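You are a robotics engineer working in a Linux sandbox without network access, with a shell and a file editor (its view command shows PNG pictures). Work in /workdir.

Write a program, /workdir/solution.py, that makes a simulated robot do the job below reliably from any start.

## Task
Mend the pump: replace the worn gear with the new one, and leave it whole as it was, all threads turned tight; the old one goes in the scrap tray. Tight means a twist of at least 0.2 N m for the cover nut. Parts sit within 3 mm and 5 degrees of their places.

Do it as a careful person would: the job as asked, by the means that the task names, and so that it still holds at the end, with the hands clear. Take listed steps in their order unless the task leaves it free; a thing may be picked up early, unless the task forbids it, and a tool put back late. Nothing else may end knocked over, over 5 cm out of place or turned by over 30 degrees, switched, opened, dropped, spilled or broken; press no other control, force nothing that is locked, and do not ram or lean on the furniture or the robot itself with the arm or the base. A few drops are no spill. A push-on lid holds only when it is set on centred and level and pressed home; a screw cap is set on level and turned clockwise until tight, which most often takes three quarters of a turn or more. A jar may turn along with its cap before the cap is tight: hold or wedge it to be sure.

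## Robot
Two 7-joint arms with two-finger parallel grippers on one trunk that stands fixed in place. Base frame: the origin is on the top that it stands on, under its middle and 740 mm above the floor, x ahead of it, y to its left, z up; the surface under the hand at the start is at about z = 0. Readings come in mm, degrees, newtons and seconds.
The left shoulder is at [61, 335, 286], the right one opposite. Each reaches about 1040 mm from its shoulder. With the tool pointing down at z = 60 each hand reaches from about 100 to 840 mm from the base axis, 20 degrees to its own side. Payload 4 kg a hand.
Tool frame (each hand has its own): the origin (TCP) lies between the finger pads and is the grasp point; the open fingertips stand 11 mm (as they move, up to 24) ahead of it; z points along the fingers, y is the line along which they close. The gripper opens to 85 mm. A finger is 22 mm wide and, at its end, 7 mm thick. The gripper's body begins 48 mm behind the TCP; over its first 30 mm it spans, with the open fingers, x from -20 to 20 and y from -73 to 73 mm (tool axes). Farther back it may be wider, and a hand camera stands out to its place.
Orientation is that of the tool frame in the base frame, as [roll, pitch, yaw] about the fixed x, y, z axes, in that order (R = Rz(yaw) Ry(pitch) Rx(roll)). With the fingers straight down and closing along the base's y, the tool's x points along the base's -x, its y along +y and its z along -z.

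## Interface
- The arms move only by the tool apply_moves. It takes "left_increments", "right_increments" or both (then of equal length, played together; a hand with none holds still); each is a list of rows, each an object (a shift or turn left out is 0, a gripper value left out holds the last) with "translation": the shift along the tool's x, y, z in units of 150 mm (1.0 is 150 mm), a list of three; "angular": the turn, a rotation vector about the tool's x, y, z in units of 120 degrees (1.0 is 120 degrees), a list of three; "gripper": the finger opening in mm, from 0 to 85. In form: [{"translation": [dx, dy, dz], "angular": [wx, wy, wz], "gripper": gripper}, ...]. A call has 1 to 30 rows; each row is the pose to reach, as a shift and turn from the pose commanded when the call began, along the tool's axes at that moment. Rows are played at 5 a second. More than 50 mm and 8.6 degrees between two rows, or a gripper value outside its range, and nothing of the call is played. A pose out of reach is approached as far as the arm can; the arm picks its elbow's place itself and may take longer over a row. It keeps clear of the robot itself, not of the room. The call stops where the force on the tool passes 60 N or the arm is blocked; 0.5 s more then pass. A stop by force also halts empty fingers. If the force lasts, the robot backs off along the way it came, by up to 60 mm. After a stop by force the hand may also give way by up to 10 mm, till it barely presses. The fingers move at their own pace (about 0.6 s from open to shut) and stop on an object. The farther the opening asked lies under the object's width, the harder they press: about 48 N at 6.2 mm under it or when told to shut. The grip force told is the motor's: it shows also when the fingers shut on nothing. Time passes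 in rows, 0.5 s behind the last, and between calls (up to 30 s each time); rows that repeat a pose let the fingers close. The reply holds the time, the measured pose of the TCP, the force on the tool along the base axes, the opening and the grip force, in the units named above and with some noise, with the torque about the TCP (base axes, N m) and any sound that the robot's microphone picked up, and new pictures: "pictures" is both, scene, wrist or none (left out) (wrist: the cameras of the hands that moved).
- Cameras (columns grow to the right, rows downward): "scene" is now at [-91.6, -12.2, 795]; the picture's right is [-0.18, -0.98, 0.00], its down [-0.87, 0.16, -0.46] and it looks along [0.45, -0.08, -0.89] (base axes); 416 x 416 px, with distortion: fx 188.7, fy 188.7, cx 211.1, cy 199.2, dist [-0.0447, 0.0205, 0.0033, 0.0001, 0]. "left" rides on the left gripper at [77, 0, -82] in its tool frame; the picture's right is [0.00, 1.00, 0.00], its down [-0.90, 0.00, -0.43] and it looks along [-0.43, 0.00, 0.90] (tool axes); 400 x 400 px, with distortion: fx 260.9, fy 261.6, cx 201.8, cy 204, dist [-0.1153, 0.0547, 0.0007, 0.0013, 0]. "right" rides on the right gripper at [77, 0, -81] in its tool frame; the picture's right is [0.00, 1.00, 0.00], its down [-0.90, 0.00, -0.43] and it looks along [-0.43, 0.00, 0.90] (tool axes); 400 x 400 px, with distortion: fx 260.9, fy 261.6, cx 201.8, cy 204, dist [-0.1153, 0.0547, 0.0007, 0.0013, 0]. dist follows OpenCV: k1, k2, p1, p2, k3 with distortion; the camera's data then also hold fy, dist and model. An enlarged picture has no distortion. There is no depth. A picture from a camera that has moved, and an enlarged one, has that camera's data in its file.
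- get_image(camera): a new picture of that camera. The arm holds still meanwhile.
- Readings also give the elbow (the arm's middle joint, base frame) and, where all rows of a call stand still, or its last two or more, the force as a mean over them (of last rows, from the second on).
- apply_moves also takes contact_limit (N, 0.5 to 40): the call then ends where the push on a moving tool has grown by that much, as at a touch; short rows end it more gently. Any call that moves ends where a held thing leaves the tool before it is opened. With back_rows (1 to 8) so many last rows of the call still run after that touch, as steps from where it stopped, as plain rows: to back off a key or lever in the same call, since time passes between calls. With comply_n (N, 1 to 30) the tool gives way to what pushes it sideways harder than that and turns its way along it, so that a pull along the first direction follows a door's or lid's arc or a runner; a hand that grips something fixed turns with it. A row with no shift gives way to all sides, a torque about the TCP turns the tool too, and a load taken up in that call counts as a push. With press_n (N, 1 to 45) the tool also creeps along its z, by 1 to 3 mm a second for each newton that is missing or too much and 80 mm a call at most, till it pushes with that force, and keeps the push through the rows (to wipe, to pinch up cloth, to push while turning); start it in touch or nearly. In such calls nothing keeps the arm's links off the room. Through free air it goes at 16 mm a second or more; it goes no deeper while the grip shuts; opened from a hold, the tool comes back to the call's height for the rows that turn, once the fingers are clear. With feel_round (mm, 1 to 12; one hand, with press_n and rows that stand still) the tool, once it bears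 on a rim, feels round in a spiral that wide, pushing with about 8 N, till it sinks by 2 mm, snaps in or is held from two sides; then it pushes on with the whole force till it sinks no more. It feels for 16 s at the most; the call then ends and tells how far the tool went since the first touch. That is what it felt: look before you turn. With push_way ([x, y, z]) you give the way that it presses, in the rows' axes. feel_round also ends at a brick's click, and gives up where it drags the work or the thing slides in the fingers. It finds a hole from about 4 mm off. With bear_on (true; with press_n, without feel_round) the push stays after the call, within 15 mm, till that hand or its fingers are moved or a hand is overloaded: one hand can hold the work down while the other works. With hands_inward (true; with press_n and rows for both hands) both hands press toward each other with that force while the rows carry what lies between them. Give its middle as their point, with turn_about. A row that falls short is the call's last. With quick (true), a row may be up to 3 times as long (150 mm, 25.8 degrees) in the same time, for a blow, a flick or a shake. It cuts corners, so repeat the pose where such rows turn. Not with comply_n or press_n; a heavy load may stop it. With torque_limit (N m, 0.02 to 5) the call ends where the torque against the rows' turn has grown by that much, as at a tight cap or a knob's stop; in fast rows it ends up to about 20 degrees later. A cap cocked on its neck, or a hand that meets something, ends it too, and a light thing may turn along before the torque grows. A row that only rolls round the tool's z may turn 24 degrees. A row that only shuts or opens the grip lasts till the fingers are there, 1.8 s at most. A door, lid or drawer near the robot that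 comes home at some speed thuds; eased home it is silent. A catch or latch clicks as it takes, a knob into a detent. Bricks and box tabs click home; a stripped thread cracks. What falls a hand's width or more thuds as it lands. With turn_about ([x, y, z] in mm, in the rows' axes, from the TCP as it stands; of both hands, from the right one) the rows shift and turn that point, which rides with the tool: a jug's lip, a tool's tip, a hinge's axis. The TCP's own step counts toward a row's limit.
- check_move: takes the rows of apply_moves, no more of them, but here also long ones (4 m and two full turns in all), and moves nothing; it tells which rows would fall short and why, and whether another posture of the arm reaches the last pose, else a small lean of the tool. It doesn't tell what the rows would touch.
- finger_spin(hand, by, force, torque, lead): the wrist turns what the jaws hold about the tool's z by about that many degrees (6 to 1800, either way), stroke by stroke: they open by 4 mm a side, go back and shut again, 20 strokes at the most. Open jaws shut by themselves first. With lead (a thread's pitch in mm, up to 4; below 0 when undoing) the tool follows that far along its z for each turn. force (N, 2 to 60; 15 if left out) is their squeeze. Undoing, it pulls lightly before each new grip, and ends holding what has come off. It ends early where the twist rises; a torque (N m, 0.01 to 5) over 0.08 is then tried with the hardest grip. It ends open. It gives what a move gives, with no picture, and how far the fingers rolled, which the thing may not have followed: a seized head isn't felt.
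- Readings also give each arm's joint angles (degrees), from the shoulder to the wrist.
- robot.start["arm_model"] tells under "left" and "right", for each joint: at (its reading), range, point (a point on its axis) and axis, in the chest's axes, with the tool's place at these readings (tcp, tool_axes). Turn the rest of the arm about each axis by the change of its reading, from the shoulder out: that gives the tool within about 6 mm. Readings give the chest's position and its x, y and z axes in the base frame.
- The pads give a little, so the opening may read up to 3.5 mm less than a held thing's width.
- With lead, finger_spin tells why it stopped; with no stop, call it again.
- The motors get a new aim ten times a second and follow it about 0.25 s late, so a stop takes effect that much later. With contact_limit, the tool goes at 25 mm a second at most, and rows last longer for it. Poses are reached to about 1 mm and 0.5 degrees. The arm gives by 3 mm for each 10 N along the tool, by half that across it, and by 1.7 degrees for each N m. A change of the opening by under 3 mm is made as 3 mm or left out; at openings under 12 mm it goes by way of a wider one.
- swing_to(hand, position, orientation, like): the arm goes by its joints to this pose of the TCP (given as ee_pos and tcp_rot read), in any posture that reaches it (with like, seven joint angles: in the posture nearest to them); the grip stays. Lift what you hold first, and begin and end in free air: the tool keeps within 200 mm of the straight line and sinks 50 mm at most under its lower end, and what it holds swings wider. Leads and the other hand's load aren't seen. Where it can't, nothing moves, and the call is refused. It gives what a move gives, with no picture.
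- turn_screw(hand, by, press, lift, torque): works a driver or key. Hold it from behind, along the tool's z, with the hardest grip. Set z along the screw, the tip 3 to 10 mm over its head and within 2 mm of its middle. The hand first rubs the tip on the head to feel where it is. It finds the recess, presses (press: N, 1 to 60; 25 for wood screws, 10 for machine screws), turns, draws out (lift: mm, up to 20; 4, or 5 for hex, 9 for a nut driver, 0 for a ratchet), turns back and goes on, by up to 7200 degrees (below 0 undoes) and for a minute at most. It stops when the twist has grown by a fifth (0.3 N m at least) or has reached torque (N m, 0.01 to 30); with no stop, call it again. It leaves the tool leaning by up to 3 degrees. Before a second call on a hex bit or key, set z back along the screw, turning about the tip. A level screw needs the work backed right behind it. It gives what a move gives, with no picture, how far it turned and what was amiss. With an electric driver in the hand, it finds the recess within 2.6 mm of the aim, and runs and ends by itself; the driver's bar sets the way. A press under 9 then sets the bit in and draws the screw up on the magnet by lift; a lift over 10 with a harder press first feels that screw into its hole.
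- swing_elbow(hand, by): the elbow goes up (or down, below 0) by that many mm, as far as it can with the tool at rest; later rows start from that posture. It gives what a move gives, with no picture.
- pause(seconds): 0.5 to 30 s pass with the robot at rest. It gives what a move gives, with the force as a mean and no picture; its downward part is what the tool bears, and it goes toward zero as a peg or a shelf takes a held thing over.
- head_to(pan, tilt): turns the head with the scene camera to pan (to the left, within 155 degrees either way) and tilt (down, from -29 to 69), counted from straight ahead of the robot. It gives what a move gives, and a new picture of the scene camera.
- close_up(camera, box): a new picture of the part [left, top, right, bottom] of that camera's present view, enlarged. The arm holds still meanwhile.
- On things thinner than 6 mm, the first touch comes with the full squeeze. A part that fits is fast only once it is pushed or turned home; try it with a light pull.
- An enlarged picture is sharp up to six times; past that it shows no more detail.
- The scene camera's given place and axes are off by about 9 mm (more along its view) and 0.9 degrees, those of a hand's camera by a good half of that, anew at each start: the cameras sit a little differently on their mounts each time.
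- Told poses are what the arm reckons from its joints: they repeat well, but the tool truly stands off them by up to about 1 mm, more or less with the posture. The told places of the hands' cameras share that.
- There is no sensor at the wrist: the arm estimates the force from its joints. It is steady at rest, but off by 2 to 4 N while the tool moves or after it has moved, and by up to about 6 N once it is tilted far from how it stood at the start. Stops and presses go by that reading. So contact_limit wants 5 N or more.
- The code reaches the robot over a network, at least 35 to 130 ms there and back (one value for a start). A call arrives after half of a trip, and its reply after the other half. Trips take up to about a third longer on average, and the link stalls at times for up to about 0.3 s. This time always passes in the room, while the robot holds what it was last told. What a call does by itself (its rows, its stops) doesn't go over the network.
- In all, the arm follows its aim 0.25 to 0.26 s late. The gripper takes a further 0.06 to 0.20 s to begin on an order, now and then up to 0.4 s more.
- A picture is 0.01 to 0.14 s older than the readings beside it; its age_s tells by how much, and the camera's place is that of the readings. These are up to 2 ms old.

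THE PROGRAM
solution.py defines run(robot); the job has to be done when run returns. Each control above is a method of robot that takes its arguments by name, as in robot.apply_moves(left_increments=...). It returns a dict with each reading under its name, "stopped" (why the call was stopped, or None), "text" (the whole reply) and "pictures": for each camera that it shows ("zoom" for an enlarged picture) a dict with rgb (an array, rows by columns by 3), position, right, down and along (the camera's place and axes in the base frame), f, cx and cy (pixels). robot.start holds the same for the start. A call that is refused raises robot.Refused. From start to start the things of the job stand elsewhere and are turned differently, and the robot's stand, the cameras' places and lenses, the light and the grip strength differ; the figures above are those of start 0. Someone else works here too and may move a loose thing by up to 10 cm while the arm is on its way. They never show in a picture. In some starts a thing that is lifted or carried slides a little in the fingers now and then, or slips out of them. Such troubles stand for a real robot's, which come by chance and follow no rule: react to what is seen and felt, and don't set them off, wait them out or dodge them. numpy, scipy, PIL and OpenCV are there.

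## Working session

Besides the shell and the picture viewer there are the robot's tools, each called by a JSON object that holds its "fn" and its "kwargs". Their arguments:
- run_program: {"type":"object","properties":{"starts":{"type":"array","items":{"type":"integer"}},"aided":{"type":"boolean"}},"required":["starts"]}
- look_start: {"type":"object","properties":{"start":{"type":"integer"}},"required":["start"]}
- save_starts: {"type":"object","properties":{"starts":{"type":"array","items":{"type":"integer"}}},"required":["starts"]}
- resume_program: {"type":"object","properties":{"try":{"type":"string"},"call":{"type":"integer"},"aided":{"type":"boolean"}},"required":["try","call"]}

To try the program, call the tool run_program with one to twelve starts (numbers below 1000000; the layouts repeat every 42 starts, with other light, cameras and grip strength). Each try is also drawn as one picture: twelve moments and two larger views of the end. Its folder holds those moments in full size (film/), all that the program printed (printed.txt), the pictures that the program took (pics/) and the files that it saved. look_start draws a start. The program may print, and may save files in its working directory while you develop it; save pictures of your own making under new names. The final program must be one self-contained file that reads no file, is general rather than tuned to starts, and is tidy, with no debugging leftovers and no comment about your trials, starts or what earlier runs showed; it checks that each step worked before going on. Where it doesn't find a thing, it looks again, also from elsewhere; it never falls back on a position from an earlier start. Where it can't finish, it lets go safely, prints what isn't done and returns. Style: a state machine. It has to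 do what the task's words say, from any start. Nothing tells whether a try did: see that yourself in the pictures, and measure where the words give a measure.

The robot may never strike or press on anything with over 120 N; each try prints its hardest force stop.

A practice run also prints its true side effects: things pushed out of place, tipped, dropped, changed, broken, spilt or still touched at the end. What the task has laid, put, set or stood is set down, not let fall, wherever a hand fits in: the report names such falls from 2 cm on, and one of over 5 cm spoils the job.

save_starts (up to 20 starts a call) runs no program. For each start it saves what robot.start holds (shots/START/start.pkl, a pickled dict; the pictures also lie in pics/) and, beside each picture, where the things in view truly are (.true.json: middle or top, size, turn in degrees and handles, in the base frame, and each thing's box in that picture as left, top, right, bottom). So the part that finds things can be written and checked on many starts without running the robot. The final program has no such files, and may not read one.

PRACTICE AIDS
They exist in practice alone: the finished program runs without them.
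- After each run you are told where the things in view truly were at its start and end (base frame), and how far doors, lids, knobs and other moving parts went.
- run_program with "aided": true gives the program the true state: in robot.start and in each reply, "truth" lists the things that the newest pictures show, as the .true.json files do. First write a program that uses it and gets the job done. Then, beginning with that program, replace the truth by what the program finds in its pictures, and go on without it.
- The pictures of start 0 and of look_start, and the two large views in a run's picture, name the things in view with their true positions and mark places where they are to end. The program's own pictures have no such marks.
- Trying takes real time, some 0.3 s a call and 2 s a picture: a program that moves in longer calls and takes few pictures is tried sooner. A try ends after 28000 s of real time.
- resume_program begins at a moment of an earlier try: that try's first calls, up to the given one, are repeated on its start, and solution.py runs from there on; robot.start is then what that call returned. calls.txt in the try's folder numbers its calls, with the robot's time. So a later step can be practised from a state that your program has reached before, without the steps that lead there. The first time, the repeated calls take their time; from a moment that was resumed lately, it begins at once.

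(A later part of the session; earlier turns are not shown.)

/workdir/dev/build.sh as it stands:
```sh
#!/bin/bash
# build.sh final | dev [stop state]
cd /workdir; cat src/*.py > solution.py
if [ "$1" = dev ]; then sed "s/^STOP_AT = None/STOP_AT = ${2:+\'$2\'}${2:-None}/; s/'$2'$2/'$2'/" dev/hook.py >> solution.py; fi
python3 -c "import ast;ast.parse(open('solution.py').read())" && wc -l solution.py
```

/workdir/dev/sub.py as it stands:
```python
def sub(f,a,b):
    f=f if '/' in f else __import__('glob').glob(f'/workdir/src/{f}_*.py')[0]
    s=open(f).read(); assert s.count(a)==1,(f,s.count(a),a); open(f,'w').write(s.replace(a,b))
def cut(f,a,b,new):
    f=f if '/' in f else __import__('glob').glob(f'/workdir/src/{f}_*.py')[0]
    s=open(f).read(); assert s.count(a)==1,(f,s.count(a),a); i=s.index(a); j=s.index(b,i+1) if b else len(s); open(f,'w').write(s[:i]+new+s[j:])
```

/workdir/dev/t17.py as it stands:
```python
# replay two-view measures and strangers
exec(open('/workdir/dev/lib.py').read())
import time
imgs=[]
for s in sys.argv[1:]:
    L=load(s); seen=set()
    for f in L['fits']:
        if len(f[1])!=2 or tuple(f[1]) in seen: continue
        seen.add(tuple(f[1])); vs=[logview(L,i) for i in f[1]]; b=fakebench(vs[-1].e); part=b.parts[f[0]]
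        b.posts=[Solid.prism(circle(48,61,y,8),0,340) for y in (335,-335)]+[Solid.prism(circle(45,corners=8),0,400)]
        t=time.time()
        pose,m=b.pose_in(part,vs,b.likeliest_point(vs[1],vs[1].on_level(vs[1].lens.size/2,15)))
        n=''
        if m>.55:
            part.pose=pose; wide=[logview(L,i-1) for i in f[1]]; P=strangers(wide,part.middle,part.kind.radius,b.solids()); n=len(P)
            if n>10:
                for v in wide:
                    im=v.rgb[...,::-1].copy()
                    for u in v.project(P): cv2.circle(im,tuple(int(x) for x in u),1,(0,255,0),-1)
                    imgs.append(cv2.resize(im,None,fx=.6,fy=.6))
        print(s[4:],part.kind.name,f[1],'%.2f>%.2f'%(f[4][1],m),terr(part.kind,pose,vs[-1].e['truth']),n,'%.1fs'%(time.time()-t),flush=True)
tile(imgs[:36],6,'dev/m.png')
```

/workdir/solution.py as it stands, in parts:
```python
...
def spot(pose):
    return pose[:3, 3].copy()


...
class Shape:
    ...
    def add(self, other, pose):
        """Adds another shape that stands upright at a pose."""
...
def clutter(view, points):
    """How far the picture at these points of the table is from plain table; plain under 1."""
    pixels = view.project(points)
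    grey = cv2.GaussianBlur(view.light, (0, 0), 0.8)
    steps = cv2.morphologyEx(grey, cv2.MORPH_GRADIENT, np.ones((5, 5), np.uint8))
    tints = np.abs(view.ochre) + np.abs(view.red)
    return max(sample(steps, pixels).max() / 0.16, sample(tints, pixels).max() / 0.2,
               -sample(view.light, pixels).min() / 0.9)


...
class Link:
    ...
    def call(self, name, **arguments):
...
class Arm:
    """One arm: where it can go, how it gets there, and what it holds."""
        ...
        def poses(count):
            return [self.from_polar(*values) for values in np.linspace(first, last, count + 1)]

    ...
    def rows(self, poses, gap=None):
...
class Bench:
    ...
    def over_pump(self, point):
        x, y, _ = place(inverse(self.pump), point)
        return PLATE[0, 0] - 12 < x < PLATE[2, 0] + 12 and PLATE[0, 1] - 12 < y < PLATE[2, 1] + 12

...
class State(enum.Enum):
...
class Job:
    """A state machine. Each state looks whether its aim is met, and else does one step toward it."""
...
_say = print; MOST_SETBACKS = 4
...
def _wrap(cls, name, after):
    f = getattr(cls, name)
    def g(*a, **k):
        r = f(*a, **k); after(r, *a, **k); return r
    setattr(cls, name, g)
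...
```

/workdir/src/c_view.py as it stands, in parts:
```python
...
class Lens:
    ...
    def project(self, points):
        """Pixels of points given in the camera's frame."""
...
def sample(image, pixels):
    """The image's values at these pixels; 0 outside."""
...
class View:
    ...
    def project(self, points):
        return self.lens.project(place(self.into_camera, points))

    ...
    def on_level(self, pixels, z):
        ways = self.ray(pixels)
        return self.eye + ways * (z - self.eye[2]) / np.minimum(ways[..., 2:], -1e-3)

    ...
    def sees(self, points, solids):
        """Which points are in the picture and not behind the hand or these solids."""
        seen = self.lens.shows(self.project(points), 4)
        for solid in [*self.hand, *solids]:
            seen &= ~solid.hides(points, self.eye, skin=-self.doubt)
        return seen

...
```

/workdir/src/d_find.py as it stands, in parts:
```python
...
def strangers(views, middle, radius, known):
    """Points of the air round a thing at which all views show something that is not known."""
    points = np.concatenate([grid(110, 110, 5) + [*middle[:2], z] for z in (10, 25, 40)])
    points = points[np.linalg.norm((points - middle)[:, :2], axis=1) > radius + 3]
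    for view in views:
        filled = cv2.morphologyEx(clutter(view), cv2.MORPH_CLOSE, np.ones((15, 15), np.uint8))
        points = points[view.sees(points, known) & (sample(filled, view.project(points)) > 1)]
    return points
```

View /workdir/dev/m.png

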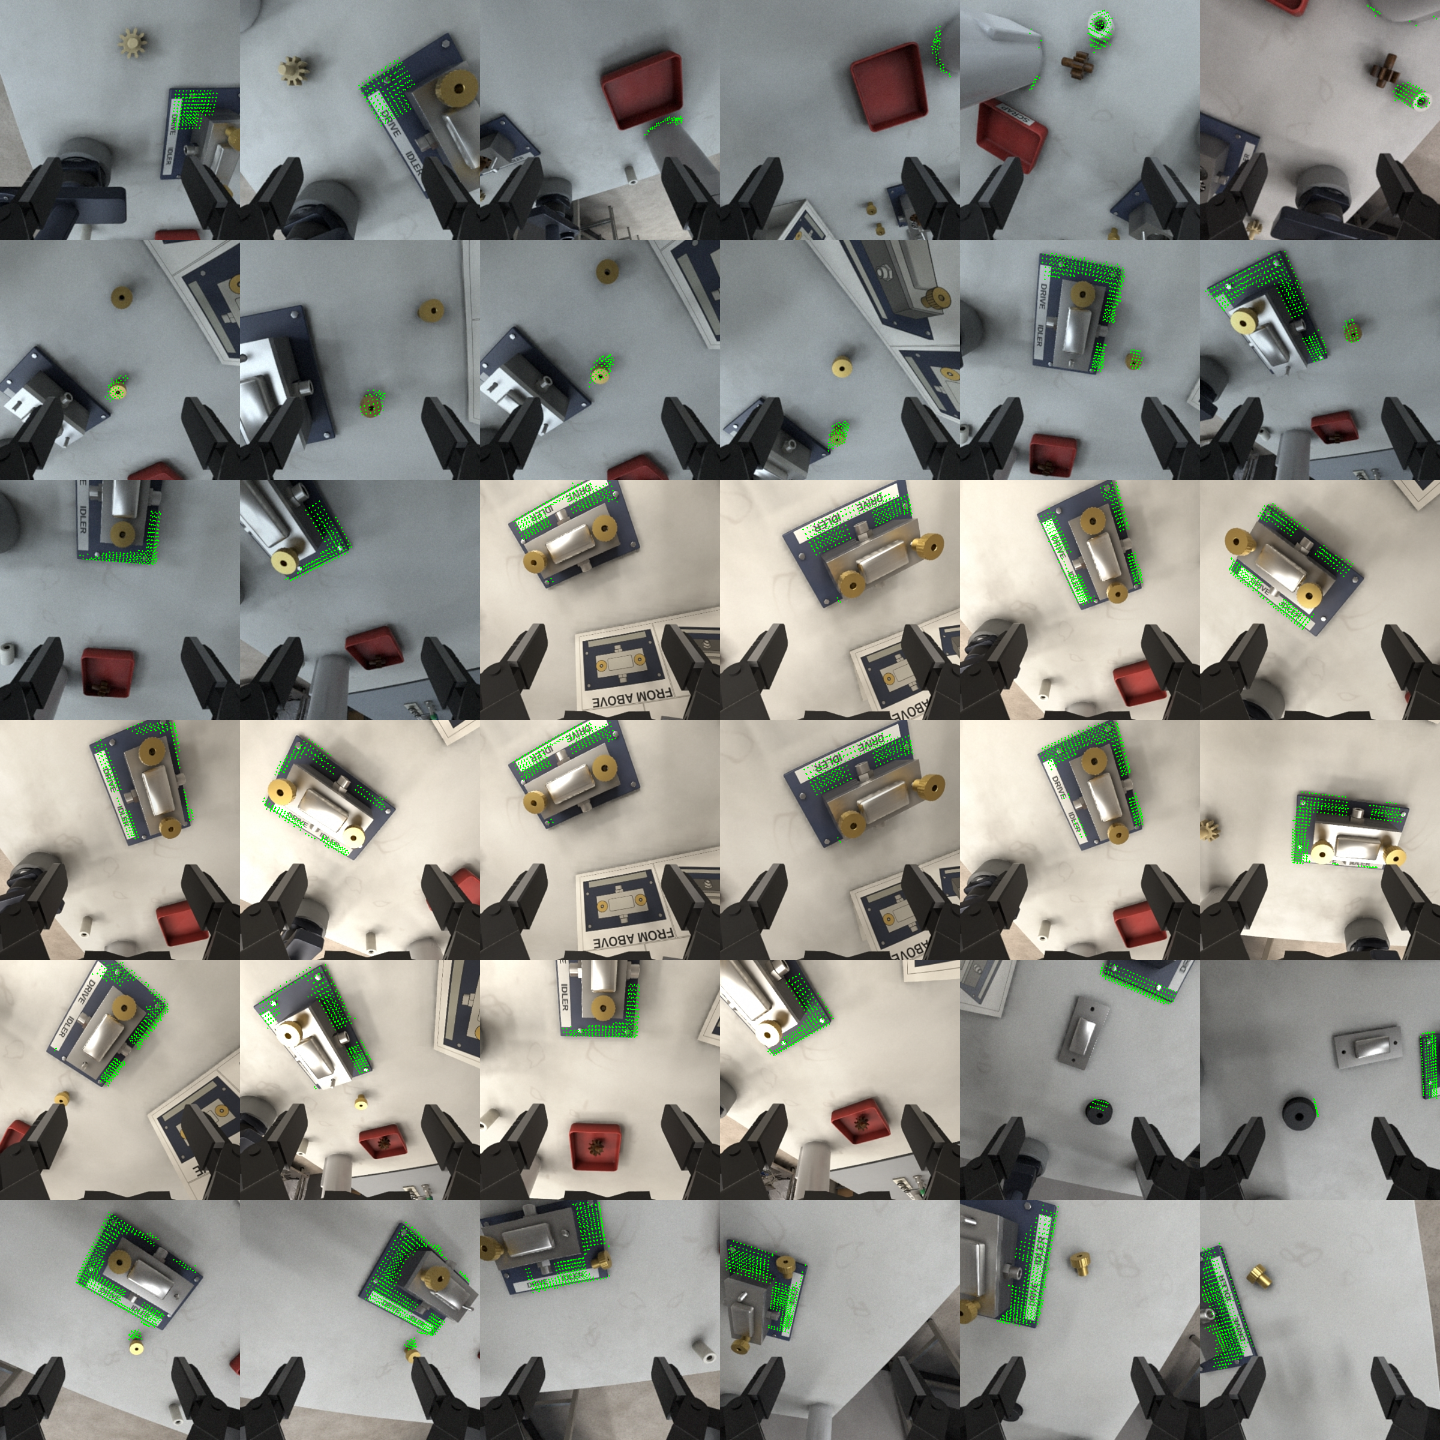

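```bash
cd /workdir; python3 - <<'E'
exec(open('dev/sub.py').read())
sub('d','''        points = points[view.sees(points, known) & (sample(filled, view.project(points)) > 1)]
''','''        pixels = view.project(points)
        points = points[view.sees(view.on_level(pixels, 0), known) & (sample(filled, pixels) > 1)]
''')
E
python3 dev/t17.py 020_start17  020_start9 020_start10 020_start11 019_start43 | cut -c1-130; python3 dev/t11.py '(3,)' 020_start10 020_start17 020_start9 020_start12 018_start10
```

```text
start17 new gear [14, 16] 0.88>0.88 err [-0.19 -0.18 -0.5 ] dyaw -0.3 tilt 0.0/0 0 6.0s
start17 scrap tray [36, 38] 0.88>0.90 err [-0.57 -0.73  0.  ] dyaw 0.1 tilt 0.0/0 5 0.8s
start17 worn gear [43, 51] 0.83>0.83 err [-0.24 -0.12  1.55] dyaw -13.1 tilt 90.2/90 125 5.8s
start17 cover nut [78, 80] 0.31>0.84 err [-0.16 -0.1  -0.5 ] dyaw -3.0 tilt 0.0/0 8 1.6s
start17 cover nut [84, 86] 0.84>0.77 err [-0.39 -0.29 -0.5 ] dyaw -3.0 tilt 0.0/0 17 1.4s
start17 cover nut [97, 99] 0.90>0.90 err [-0.44 -0.09  0.13] dyaw 3.1 tilt 1.6/0 6 1.8s
start17 cover nut [110, 112] 0.91>0.91 err [-0.28  0.01 -0.67] dyaw -2.0 tilt 1.5/0 10 1.8s
start9 new gear [16, 18] 0.87>0.86 err [ 1.12 -0.27 -0.5 ] dyaw 0.1 tilt 0.0/0 0 6.0s
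start9 scrap tray [38, 40] 0.75>0.99 err [-0.45 -0.13 -0.  ] dyaw 0.2 tilt 0.0/0 0 0.8s
start9 cover [61, 63] 0.83>0.83 err [ 0.63  0.38 -0.  ] dyaw -0.3 tilt 0.0/0 28 0.9s
start9 cover nut [92, 94] 0.96>0.96 err [ 0.22  0.41 -0.97] dyaw -3.9 tilt 0.7/0 37 1.4s
start9 cover nut [99, 101] 0.91>0.91 err [ 0.16 -0.12 -1.82] dyaw -6.2 tilt 70.4/71 1 1.4s
start9 cover nut [107, 109] 0.89>0.89 err [ 0.24 -0.5  -0.92] dyaw 5.6 tilt 71.5/71 0 1.4s
start9 cover nut [125, 127] 0.93>0.93 err [ 0.41  0.15 -0.6 ] dyaw -2.8 tilt 0.5/0 0 1.8s
start10 new gear [14, 16] 0.88>0.87 err [ 0.28 -0.77 -0.5 ] dyaw 0.1 tilt 0.0/0 266 6.2s
start10 scrap tray [36, 38] 1.00>1.00 err [-0.29 -0.79  0.  ] dyaw 0.5 tilt 0.0/0 4 0.8s
start10 scrap tray [48, 50] 0.98>1.00 err [ 0.04 -0.75  0.  ] dyaw 0.5 tilt 0.0/0 3 0.7s
start10 cover nut [87, 89] 0.91>0.91 err [-0.37  0.22 -0.19] dyaw 7.4 tilt 0.4/0 3 1.7s
start10 cover nut [100, 102] 0.92>0.92 err [-0.32 -0.35 -0.8 ] dyaw 3.0 tilt 1.8/0 27 1.9s
start11 new gear [14, 16] 0.90>0.89 err [-0.4  -0.39 -0.5 ] dyaw -0.2 tilt 0.0/0 360 6.1s
start11 scrap tray [36, 38] 0.88>1.00 err [-0.38 -0.45 -0.  ] dyaw 0.0 tilt 0.0/0 8 0.7s
start11 cover nut [79, 81] 0.88>0.88 err [ 0.47 -0.33 -0.52] dyaw 2.1 tilt 1.6/0 25 1.8s
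start11 cover nut [92, 94] 0.93>0.93 err [ 0.41 -0.32 -0.22] dyaw 6.1 tilt 0.1/0 23 1.7s
start43 new gear [16, 18] 0.85>0.85 err [ 1.21 -0.54  1.28] dyaw -10.9 tilt 123.2/123 354 5.6s
start43 scrap tray [38, 40] 0.89>0.89 err [-0.77 -1.61  0.  ] dyaw -0.2 tilt 0.0/0 2 0.7s
start43 new gear [56, 58] 0.86>0.86 err [ 0.5  -1.42  0.96] dyaw 0.5 tilt 43.9/43 212 6.6s
start43 cover nut [84, 86] 0.95>0.95 err [-0.29 -1.31 -1.29] dyaw -6.3 tilt 0.9/0 0 2.0s
start43 cover nut [97, 99] 0.94>0.94 err [ 0.32 -1.85 -1.23] dyaw -2.3 tilt 1.9/0 19 2.1s
start10 scrap tray [36, 38] 1.00>1.00 err [-0.29 -0.79  0.  ] dyaw 0.5 tilt 0.0/0 EMPTY area 0
start10 scrap tray [42] 0.79>0.79 err [ 0.75 -0.36  0.  ] dyaw 0.4 tilt 0.0/0 
start10 scrap tray [45] 0.48>0.86 err [-0.32  0.79  0.  ] dyaw 1.4 tilt 0.0/0 area 1037
start10 scrap tray [48, 50] 0.98>1.00 err [ 0.04 -0.75  0.  ] dyaw 0.5 tilt 0.0/0 EMPTY area 1031
start10 scrap tray [53] 1.00>1.00 err [ 0.61 -1.03  0.  ] dyaw 0.6 tilt 0.0/0 area 1158
start17 scrap tray [36, 38] 0.88>0.90 err [-0.57 -0.73  0.  ] dyaw 0.1 tilt 0.0/0 EMPTY area 4
start17 scrap tray [55] 0.99>1.00 err [-0.45 -0.09 -0.  ] dyaw 0.2 tilt 0.0/0 
start17 scrap tray [58] 0.74>0.81 err [-0.64 -0.11 -0.  ] dyaw 0.0 tilt 0.0/0 area 797
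start9 scrap tray [38, 40] 0.75>0.99 err [-0.45 -0.13 -0.  ] dyaw 0.2 tilt 0.0/0 EMPTY area 0
start9 scrap tray [44] 0.99>1.00 err [-0.21 -0.59 -0.  ] dyaw 0.1 tilt 0.0/0 
start9 scrap tray [47] 1.00>1.00 err [ 0.63  0.11 -0.  ] dyaw 0.2 tilt 0.0/0 area 1040
start12 scrap tray [36, 38] 1.00>1.00 err [-0.48  0.16  0.  ] dyaw -0.2 tilt 0.0/0 EMPTY area 0
start12 scrap tray [42] 0.82>1.00 err [-0.09  1.11  0.  ] dyaw -0.2 tilt 0.0/0 
start12 scrap tray [45] 1.00>1.00 err [-1.3   0.22  0.  ] dyaw -0.2 tilt 0.0/0 area 1026
start10 scrap tray [36, 38] 0.71>1.00 err [-0.42 -0.34  0.  ] dyaw 0.1 tilt 0.0/0 EMPTY area 0
start10 scrap tray [42] 0.62>1.00 err [-0.07 -0.11 -0.  ] dyaw -0.0 tilt 0.0/0 
start10 scrap tray [45] 0.88>1.00 err [-0.24  0.36 -0.  ] dyaw 0.1 tilt 0.0/0 area 1090
start10 scrap tray [54] 0.92>1.00 err [-0.43 -0.41 -0.25] dyaw -0.0 tilt 0.0/0 
start10 scrap tray [57] 0.73>0.77 err [ 0.16  2.1  -0.4 ] dyaw 0.1 tilt 0.0/0 area 1048
start10 scrap tray [111] 0.71>0.91 err [-0.82  2.34 -0.5 ] dyaw 0.0 tilt 0.0/0 
start10 scrap tray [114] 0.62>0.80 err [-0.85  2.85 -0.57] dyaw 0.1 tilt 0.0/0 area 1042
start10 scrap tray [162] 0.22>0.51 err [ 7.05 10.45 -0.64] dyaw 2.0 tilt 0.0/0 
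start10 scrap tray [165, 167] 0.70>1.00 err [-0.61 -0.33 -0.  ] dyaw -0.3 tilt 0.0/0 EMPTY area 0
start10 scrap tray [169] 0.69>0.89 err [-0.16 -1.01 -0.  ] dyaw -0.2 tilt 0.0/0 
start10 scrap tray [172] 0.92>1.00 err [-0.24 -0.64 -0.08] dyaw -0.3 tilt 0.0/0 area 1031
```

View /workdir/dev/m.png

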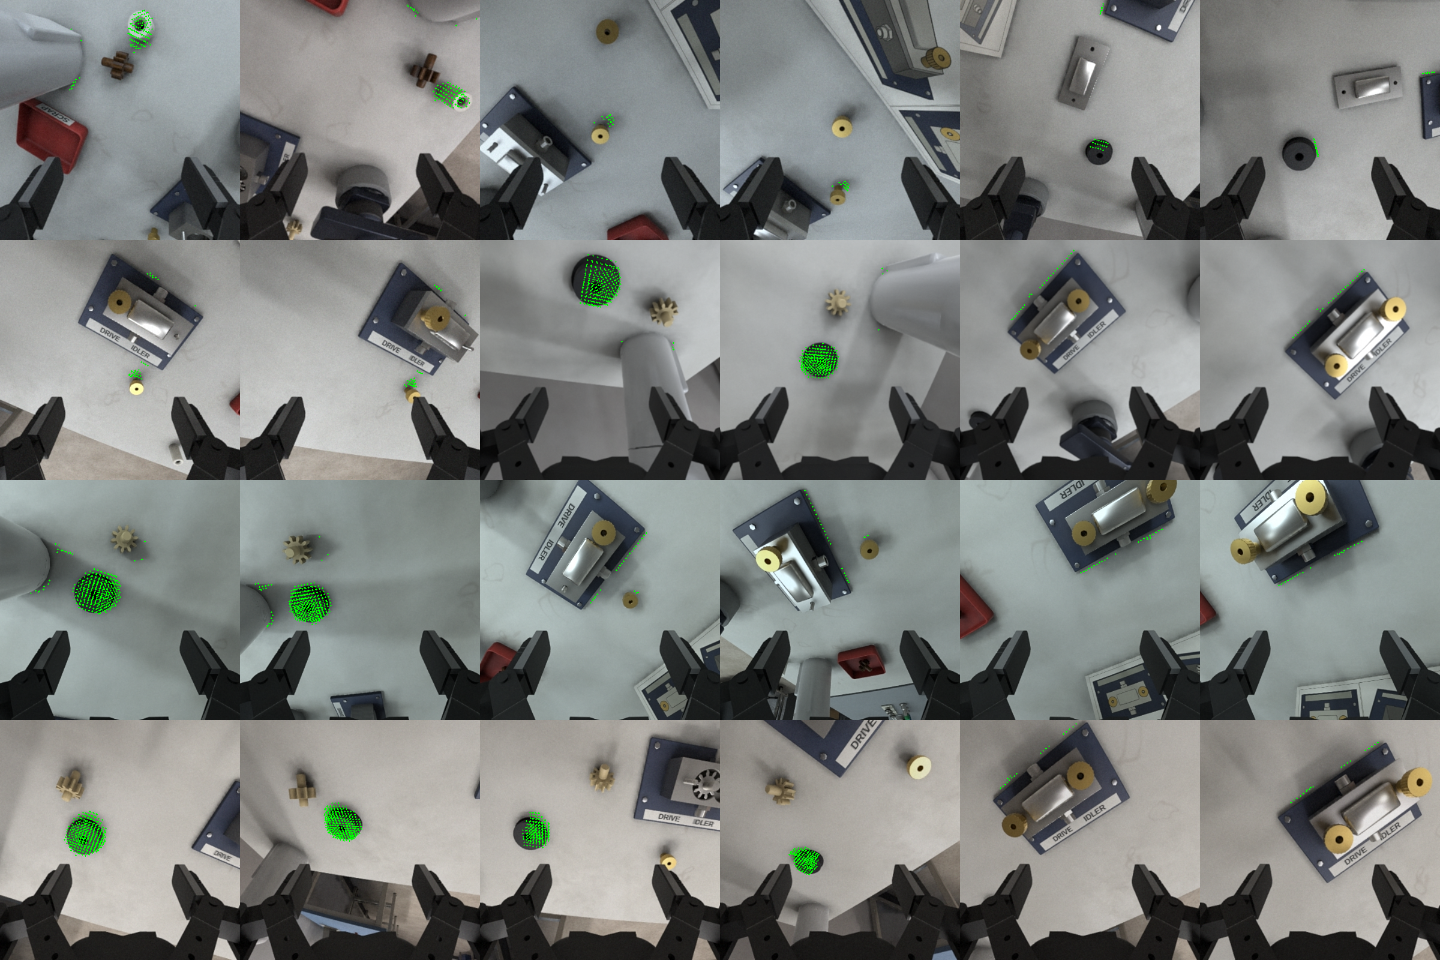

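```bash
cd /workdir; cat > dev/drops.py <<'E'

# ---- DEV ONLY: test drops
MOST_SETBACKS = 24
CHANCE = {'cover nut': 0.5, 'cover': 0.9, 'new gear': 0.9, 'worn gear': 0.9}
def _rng():
    if 'rng' not in _S: _S['rng'] = np.random.default_rng(int(_S['link'].start['pictures']['scene']['rgb'].sum()) + SEED)
    return _S['rng']
SEED = 0
def _held(r, arm, part, width):
    key = (_S['state'][0].replace('park_nut', 'undo_nut'), _S['state'][1]); done = _S.setdefault('dropped', set()); _S['fuse'] = None
    if key not in done:
        done.add(key)
        if _rng().random() < CHANCE[part.kind.name]:
            _S['fuse'] = int(_rng().integers(4, 17) if _S['job'].bench.over_pump(part.middle) else _rng().integers(1, 11))
_wrap(Arm, 'take_hold', _held)
_play = Arm.play
def _play2(arm, poses, gap=None, **limits):
    k = _S.get('fuse')
    if arm.held and k is not None and 'press_n' not in limits:
        if k < len(poses):
            _S['fuse'] = None; rows = arm.rows(poses[:k + 3])
            for row in list(rows.values())[0][k:]: row['gripper'] = arm.held_width + 12
            _say('  TEST DROP', arm.held.kind.name, spot(poses[k] @ arm.hold))
            arm.link.call('apply_moves', **rows, **limits); arm.aim = arm.pose
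            return _play(arm, [arm.aim], 0) or 'cut'
        _S['fuse'] = k - len(poses)
    return _play(arm, poses, gap, **limits)
Arm.play = _play2
def _skip(j):
    j.stud = 1 - j.stud
    return State.START_NUT if j.stud else State.INSPECT
Job.tighten_nut = _skip
E
dev/build.sh dev; cat dev/drops.py >> solution.py; python3 dev/fake.py 0 2>&1 | tail -5
```

```text
2098 solution.py
right 10 [210.  63. 241.] [180.   0.  96.]
right 17 [170. 113. 282.] [180.   0. -24.]
right 4 [170. 113. 400.] [180.   0. -24.]
Not done:
('measure_pump', 0) setbacks 12
```

{"fn": "run_program", "kwargs": {"starts": [16,20,23,24,25,28,31,32,34,35,38,40], "aided": true}}

```text
start 16: the program ran to its end; ended at 627 s after 501 calls; force stops 0; side effects: none; picture: runs/021_start16/film.png
truly, at the start (base frame, mm): new gear middle [212.0, 255.0, 22.0], turned -129.0 degrees; pump cover middle [213.0, 90.0, 62.0], turned -90.0 degrees; cover nut middle [213.0, 136.0, 73.0], turned -90.0 degrees; cover nut middle [213.0, 44.0, 73.0], turned -90.0 degrees; scrap tray top [203.0, -250.0, 4.0], turned -90.0 degrees; leaflet middle [564.0, 138.0, 133.0], turned -103.0 degrees
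truly, at the end (base frame, mm): drive gear middle [213.0, 106.0, 47.0], turned -81.0 degrees; new gear middle [212.0, 255.0, 22.0], turned -129.0 degrees; pump cover middle [75.0, 110.0, 11.0], turned -67.0 degrees; cover nut middle [318.0, 46.0, 14.0], turned 62.0 degrees; cover nut middle [333.0, 120.0, 14.0], turned 91.0 degrees; worn gear middle [213.0, 74.0, 47.0], turned -82.0 degrees; scrap tray top [203.0, -250.0, 4.0], turned -90.0 degrees; leaflet middle [564.0, 138.0, 133.0], turned -103.0 degrees
Not done:
('park_cover', 0) setbacks 12

start 20: the program ran to its end; ended at 919 s after 541 calls; force stops 0; side effects: none; picture: runs/021_start20/film.png
truly, at the start (base frame, mm): new gear middle [184.0, 139.0, 22.0], turned -109.0 degrees; pump cover middle [213.0, -10.0, 62.0], turned -90.0 degrees; cover nut middle [213.0, 36.0, 73.0], turned -90.0 degrees; cover nut middle [213.0, -56.0, 73.0], turned -90.0 degrees; scrap tray top [203.0, -350.0, 4.0], turned -90.0 degrees; leaflet middle [565.0, 26.0, 133.0], turned -82.0 degrees; scrap tray middle [203.0, -350.0, 15.0], turned -90.0 degrees
truly, at the end (base frame, mm): drive gear middle [213.0, 5.0, 47.0], turned -92.0 degrees; new gear middle [184.0, 139.0, 22.0], turned -109.0 degrees; pump cover middle [333.0, -162.0, 11.0], turned -91.0 degrees; cover nut middle [318.0, 50.0, 14.0], turned 89.0 degrees; cover nut middle [319.0, -55.0, 14.0], turned 83.0 degrees; worn gear middle [74.0, -249.0, 16.0], turned -85.0 degrees; scrap tray top [203.0, -350.0, 4.0], turned -90.0 degrees; gear holder middle [178.0, 320.0, 9.0], turned -90.0 degrees
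Not done:
('scrap_worn_gear', 0) setbacks 14

start 23: the program ran to its end; ended at 638 s after 533 calls; force stops 0; side effects: none; picture: runs/021_start23/film.png
truly, at the start (base frame, mm): new gear middle [213.0, -205.0, 22.0], turned -73.0 degrees; pump cover middle [510.0, -87.0, 62.0], turned 0.0 degrees; cover nut middle [464.0, -87.0, 73.0], turned 0.0 degrees; cover nut middle [556.0, -87.0, 73.0], turned 0.0 degrees; scrap tray top [850.0, -97.0, 4.0], turned 0.0 degrees; leaflet middle [405.0, 248.0, 133.0], turned -16.0 degrees; gear holder middle [180.0, -122.0, 9.0], turned 0.0 degrees
truly, at the end (base frame, mm): new gear middle [526.0, -87.0, 47.0], turned -90.0 degrees; pump cover middle [511.0, -87.0, 62.0], turned 0.0 degrees; cover nut middle [464.0, -87.0, 79.0], turned -176.0 degrees; cover nut middle [556.0, -87.0, 79.0], turned -89.0 degrees; scrap tray top [851.0, -97.0, 4.0], turned 0.0 degrees; leaflet middle [405.0, 248.0, 133.0], turned -16.0 degrees; gear holder middle [180.0, -122.0, 9.0], turned 0.0 degrees
The pump is mended.
('inspect', 0) setbacks 7

start 24: the program ran to its end; ended at 609 s after 498 calls; force stops 0; side effects: none; picture: runs/021_start24/film.png
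truly, at the start (base frame, mm): new gear middle [237.0, 387.0, 22.0], turned -59.0 degrees; pump cover middle [213.0, -10.0, 62.0], turned -90.0 degrees; cover nut middle [213.0, 36.0, 73.0], turned -90.0 degrees; cover nut middle [213.0, -56.0, 73.0], turned -90.0 degrees; scrap tray top [203.0, -350.0, 4.0], turned -90.0 degrees; leaflet middle [560.0, 87.0, 133.0], turned -88.0 degrees; gear holder middle [178.0, 320.0, 9.0], turned -90.0 degrees; scrap tray middle [203.0, -350.0, 15.0], turned -90.0 degrees
truly, at the end (base frame, mm): pump cover middle [213.0, -9.0, 62.0], turned -90.0 degrees; cover nut middle [408.0, -60.0, 14.0], turned 36.0 degrees; cover nut middle [319.0, -57.0, 14.0], turned 84.0 degrees; worn gear middle [210.0, -354.0, 23.0], turned -78.0 degrees; scrap tray top [203.0, -350.0, 4.0], turned -90.0 degrees; leaflet middle [560.0, 87.0, 133.0], turned -88.0 degrees
Not done:
('start_nut', 0) setbacks 17

start 25: the program ran to its end; ended at 911 s after 710 calls; force stops 0; side effects: none; picture: runs/021_start25/film.png
truly, at the start (base frame, mm): new gear middle [96.0, 185.0, 22.0], turned -136.0 degrees; pump cover middle [263.0, 140.0, 62.0], turned -90.0 degrees; cover nut middle [263.0, 186.0, 73.0], turned -90.0 degrees; cover nut middle [263.0, 94.0, 73.0], turned -90.0 degrees; scrap tray top [253.0, -200.0, 4.0], turned -90.0 degrees; leaflet middle [625.0, 263.0, 133.0], turned -83.0 degrees; gear holder middle [228.0, 470.0, 9.0], turned -90.0 degrees; scrap tray middle [253.0, -200.0, 15.0], turned -90.0 degrees
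truly, at the end (base frame, mm): drive gear middle [263.0, 156.0, 47.0], turned -92.0 degrees; new gear middle [263.0, 124.0, 47.0], turned 112.0 degrees; pump cover middle [441.0, 122.0, 11.0], turned -117.0 degrees; cover nut middle [465.0, 185.0, 14.0], turned -176.0 degrees; cover nut middle [214.0, -76.0, 11.0], turned 76.0 degrees; worn gear middle [250.0, -202.0, 26.0], turned -97.0 degrees; scrap tray top [253.0, -200.0, 4.0], turned -90.0 degrees; leaflet middle [625.0, 263.0, 133.0], turned -83.0 degrees
Not done:
('fit_cover', 0) setbacks 16

start 28: the program ran to its end; ended at 509 s after 381 calls; force stops 0; side effects: none; picture: runs/021_start28/film.png
truly, at the start (base frame, mm): new gear middle [303.0, 211.0, 22.0], turned -105.0 degrees; pump cover middle [213.0, 40.0, 62.0], turned -90.0 degrees; cover nut middle [213.0, 86.0, 73.0], turned -90.0 degrees; cover nut middle [213.0, -6.0, 73.0], turned -90.0 degrees; scrap tray top [203.0, -300.0, 4.0], turned -90.0 degrees; leaflet middle [568.0, 136.0, 133.0], turned -83.0 degrees; gear holder middle [178.0, 370.0, 9.0], turned -90.0 degrees; scrap tray middle [203.0, -300.0, 15.0], turned -90.0 degrees
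truly, at the end (base frame, mm): new gear middle [303.0, 211.0, 22.0], turned -105.0 degrees; pump cover middle [213.0, 40.0, 62.0], turned -90.0 degrees; cover nut middle [318.0, 55.0, 14.0], turned 79.0 degrees; cover nut middle [274.0, -12.0, 14.0], turned 114.0 degrees; scrap tray top [203.0, -300.0, 4.0], turned -90.0 degrees; leaflet middle [568.0, 136.0, 133.0], turned -83.0 degrees
Not done:
('park_cover', 0) setbacks 13

start 31: the program ran to its end; ended at 2184 s after 1329 calls; force stops 0; side effects: gp idler on the floor; picture: runs/021_start31/film.png
truly, at the start (base frame, mm): new gear middle [240.0, 241.0, 22.0], turned -104.0 degrees; pump cover middle [263.0, 90.0, 62.0], turned -90.0 degrees; cover nut middle [263.0, 136.0, 73.0], turned -90.0 degrees; cover nut middle [263.0, 44.0, 73.0], turned -90.0 degrees; scrap tray top [253.0, -250.0, 4.0], turned -90.0 degrees; leaflet middle [605.0, 176.0, 133.0], turned -91.0 degrees; gear holder middle [228.0, 420.0, 9.0], turned -90.0 degrees; scrap tray middle [253.0, -250.0, 15.0], turned -90.0 degrees
truly, at the end (base frame, mm): drive gear middle [263.0, 105.0, 47.0], turned -90.0 degrees; pump cover middle [127.0, 91.0, 11.0], turned 90.0 degrees; cover nut middle [340.0, 162.0, 11.0], turned 73.0 degrees; cover nut middle [331.0, 48.0, 14.0], turned 111.0 degrees; worn gear middle [254.0, -248.0, 20.0], turned 114.0 degrees; scrap tray top [253.0, -250.0, 4.0], turned -90.0 degrees; hose nozzle middle [303.0, -785.0, 27.0], turned -90.0 degrees; vent valve middle [303.0, -860.0, 28.0], turned -90.0 degrees; gauge head middle [303.0, -935.0, 35.0], turned -90.0 degrees; ring stand middle [221.0, -855.0, 11.0], turned -90.0 degrees; leaflet middle [605.0, 176.0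, 133.0], turned -91.0 degrees; gear holder middle [228.0, 420.0, 9.0], turned -90.0 degrees
Not done:
('fit_new_gear', 0) setbacks 16

start 32: the program ran to its end; ended at 563 s after 412 calls; force stops 0; side effects: none; picture: runs/021_start32/film.png
truly, at the start (base frame, mm): new gear middle [148.0, 72.0, 22.0], turned -103.0 degrees; pump cover middle [263.0, 140.0, 62.0], turned -90.0 degrees; cover nut middle [263.0, 186.0, 73.0], turned -90.0 degrees; cover nut middle [263.0, 94.0, 73.0], turned -90.0 degrees; scrap tray top [253.0, -200.0, 4.0], turned -90.0 degrees; leaflet middle [559.0, 144.0, 133.0], turned -93.0 degrees; scrap tray middle [253.0, -200.0, 15.0], turned -90.0 degrees; gear holder middle [228.0, 470.0, 9.0], turned -90.0 degrees
truly, at the end (base frame, mm): pump cover middle [263.0, 141.0, 62.0], turned -90.0 degrees; cover nut middle [263.0, 186.0, 79.0], turned 113.0 degrees; cover nut middle [263.0, 94.0, 79.0], turned 105.0 degrees; worn gear middle [248.0, -203.0, 23.0], turned -83.0 degrees; scrap tray top [253.0, -200.0, 4.0], turned -90.0 degrees; leaflet middle [559.0, 144.0, 133.0], turned -93.0 degrees; scrap tray middle [253.0, -200.0, 15.0], turned -90.0 degrees; long roller middle [23.0, -120.0, 23.0], turned -98.0 degrees
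The pump is mended.
('inspect', 0) setbacks 4

start 34: the program ran to its end; ended at 821 s after 683 calls; force stops 0; side effects: none; picture: runs/021_start34/film.png
truly, at the start (base frame, mm): new gear middle [280.0, -45.0, 22.0], turned -138.0 degrees; pump cover middle [510.0, -87.0, 62.0], turned 0.0 degrees; cover nut middle [464.0, -87.0, 73.0], turned 0.0 degrees; cover nut middle [556.0, -87.0, 73.0], turned 0.0 degrees; scrap tray top [850.0, -97.0, 4.0], turned 0.0 degrees; leaflet middle [500.0, 194.0, 133.0], turned -20.0 degrees; long roller middle [770.0, -327.0, 23.0], turned -8.0 degrees; gear holder middle [180.0, -122.0, 9.0], turned 0.0 degrees
truly, at the end (base frame, mm): new gear middle [526.0, -87.0, 47.0], turned -161.0 degrees; pump cover middle [510.0, -87.0, 62.0], turned 0.0 degrees; cover nut middle [464.0, -87.0, 79.0], turned -141.0 degrees; cover nut middle [503.0, -229.0, 14.0], turned 12.0 degrees; scrap tray top [851.0, -97.0, 4.0], turned 0.0 degrees; long roller middle [770.0, -327.0, 23.0], turned -8.0 degrees; leaflet middle [500.0, 194.0, 133.0], turned -20.0 degrees; scrap tray middle [851.0, -97.0, 15.0], turned 0.0 degrees
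Not done:
('start_nut', 1) setbacks 21

start 35: the program ran to its end; ended at 661 s after 525 calls; force stops 0; side effects: none; picture: runs/021_start35/film.png
truly, at the start (base frame, mm): new gear middle [176.0, 265.0, 22.0], turned 98.0 degrees; pump cover middle [213.0, 90.0, 62.0], turned -90.0 degrees; cover nut middle [213.0, 136.0, 73.0], turned -90.0 degrees; cover nut middle [213.0, 44.0, 73.0], turned -90.0 degrees; scrap tray top [203.0, -250.0, 4.0], turned -90.0 degrees; leaflet middle [545.0, -32.0, 133.0], turned -79.0 degrees
truly, at the end (base frame, mm): drive gear middle [213.0, 105.0, 47.0], turned -90.0 degrees; new gear middle [213.0, 75.0, 47.0], turned 108.0 degrees; pump cover middle [98.0, 198.0, 11.0], turned -86.0 degrees; cover nut middle [318.0, 150.0, 14.0], turned 80.0 degrees; cover nut middle [310.0, 52.0, 14.0], turned 104.0 degrees; worn gear middle [209.0, -242.0, 23.0], turned -112.0 degrees; scrap tray top [203.0, -250.0, 4.0], turned -90.0 degrees
Not done:
('fit_cover', 0) setbacks 16

start 38: the program ran to its end; ended at 614 s after 880 calls; force stops 0; side effects: none; picture: runs/021_start38/film.png
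truly, at the start (base frame, mm): new gear middle [219.0, -238.0, 22.0], turned -58.0 degrees; pump cover middle [510.0, -87.0, 62.0], turned 0.0 degrees; cover nut middle [464.0, -87.0, 73.0], turned 0.0 degrees; cover nut middle [556.0, -87.0, 73.0], turned 0.0 degrees; scrap tray top [850.0, -97.0, 4.0], turned 0.0 degrees; leaflet middle [621.0, 177.0, 133.0], turned -7.0 degrees; gear holder middle [180.0, -122.0, 9.0], turned 0.0 degrees
truly, at the end (base frame, mm): new gear middle [219.0, -238.0, 22.0], turned -58.0 degrees; pump cover middle [510.0, -87.0, 62.0], turned 0.0 degrees; cover nut middle [430.0, -44.0, 22.0], turned -147.0 degrees; cover nut middle [556.0, -87.0, 73.0], turned 0.0 degrees; scrap tray top [850.0, -97.0, 4.0], turned 0.0 degrees; leaflet middle [621.0, 177.0, 133.0], turned -7.0 degrees; gear holder middle [180.0, -122.0, 9.0], turned 0.0 degrees
Not done:
('park_nut', 0) setbacks 12

start 40: the program ran to its end; ended at 666 s after 560 calls; force stops 0; side effects: none; picture: runs/021_start40/film.png
truly, at the start (base frame, mm): new gear middle [177.0, 319.0, 22.0], turned -95.0 degrees; pump cover middle [213.0, 90.0, 62.0], turned -90.0 degrees; cover nut middle [213.0, 136.0, 73.0], turned -90.0 degrees; cover nut middle [213.0, 44.0, 73.0], turned -90.0 degrees; scrap tray top [203.0, -250.0, 4.0], turned -90.0 degrees; leaflet middle [518.0, 28.0, 133.0], turned -85.0 degrees; scrap tray middle [203.0, -250.0, 15.0], turned -90.0 degrees; gear holder middle [178.0, 420.0, 9.0], turned -90.0 degrees
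truly, at the end (base frame, mm): pump cover middle [213.0, 91.0, 62.0], turned 90.0 degrees; cover nut middle [213.0, 136.0, 79.0], turned 99.0 degrees; cover nut middle [213.0, 44.0, 79.0], turned 55.0 degrees; worn gear middle [208.0, -245.0, 23.0], turned -89.0 degrees; scrap tray top [203.0, -250.0, 4.0], turned -90.0 degrees; leaflet middle [518.0, 28.0, 133.0], turned -85.0 degrees; scrap tray middle [203.0, -250.0, 15.0], turned -90.0 degrees; long roller middle [-27.0, -170.0, 23.0], turned -98.0 degrees
The pump is mended.
('inspect', 0) setbacks 9
```

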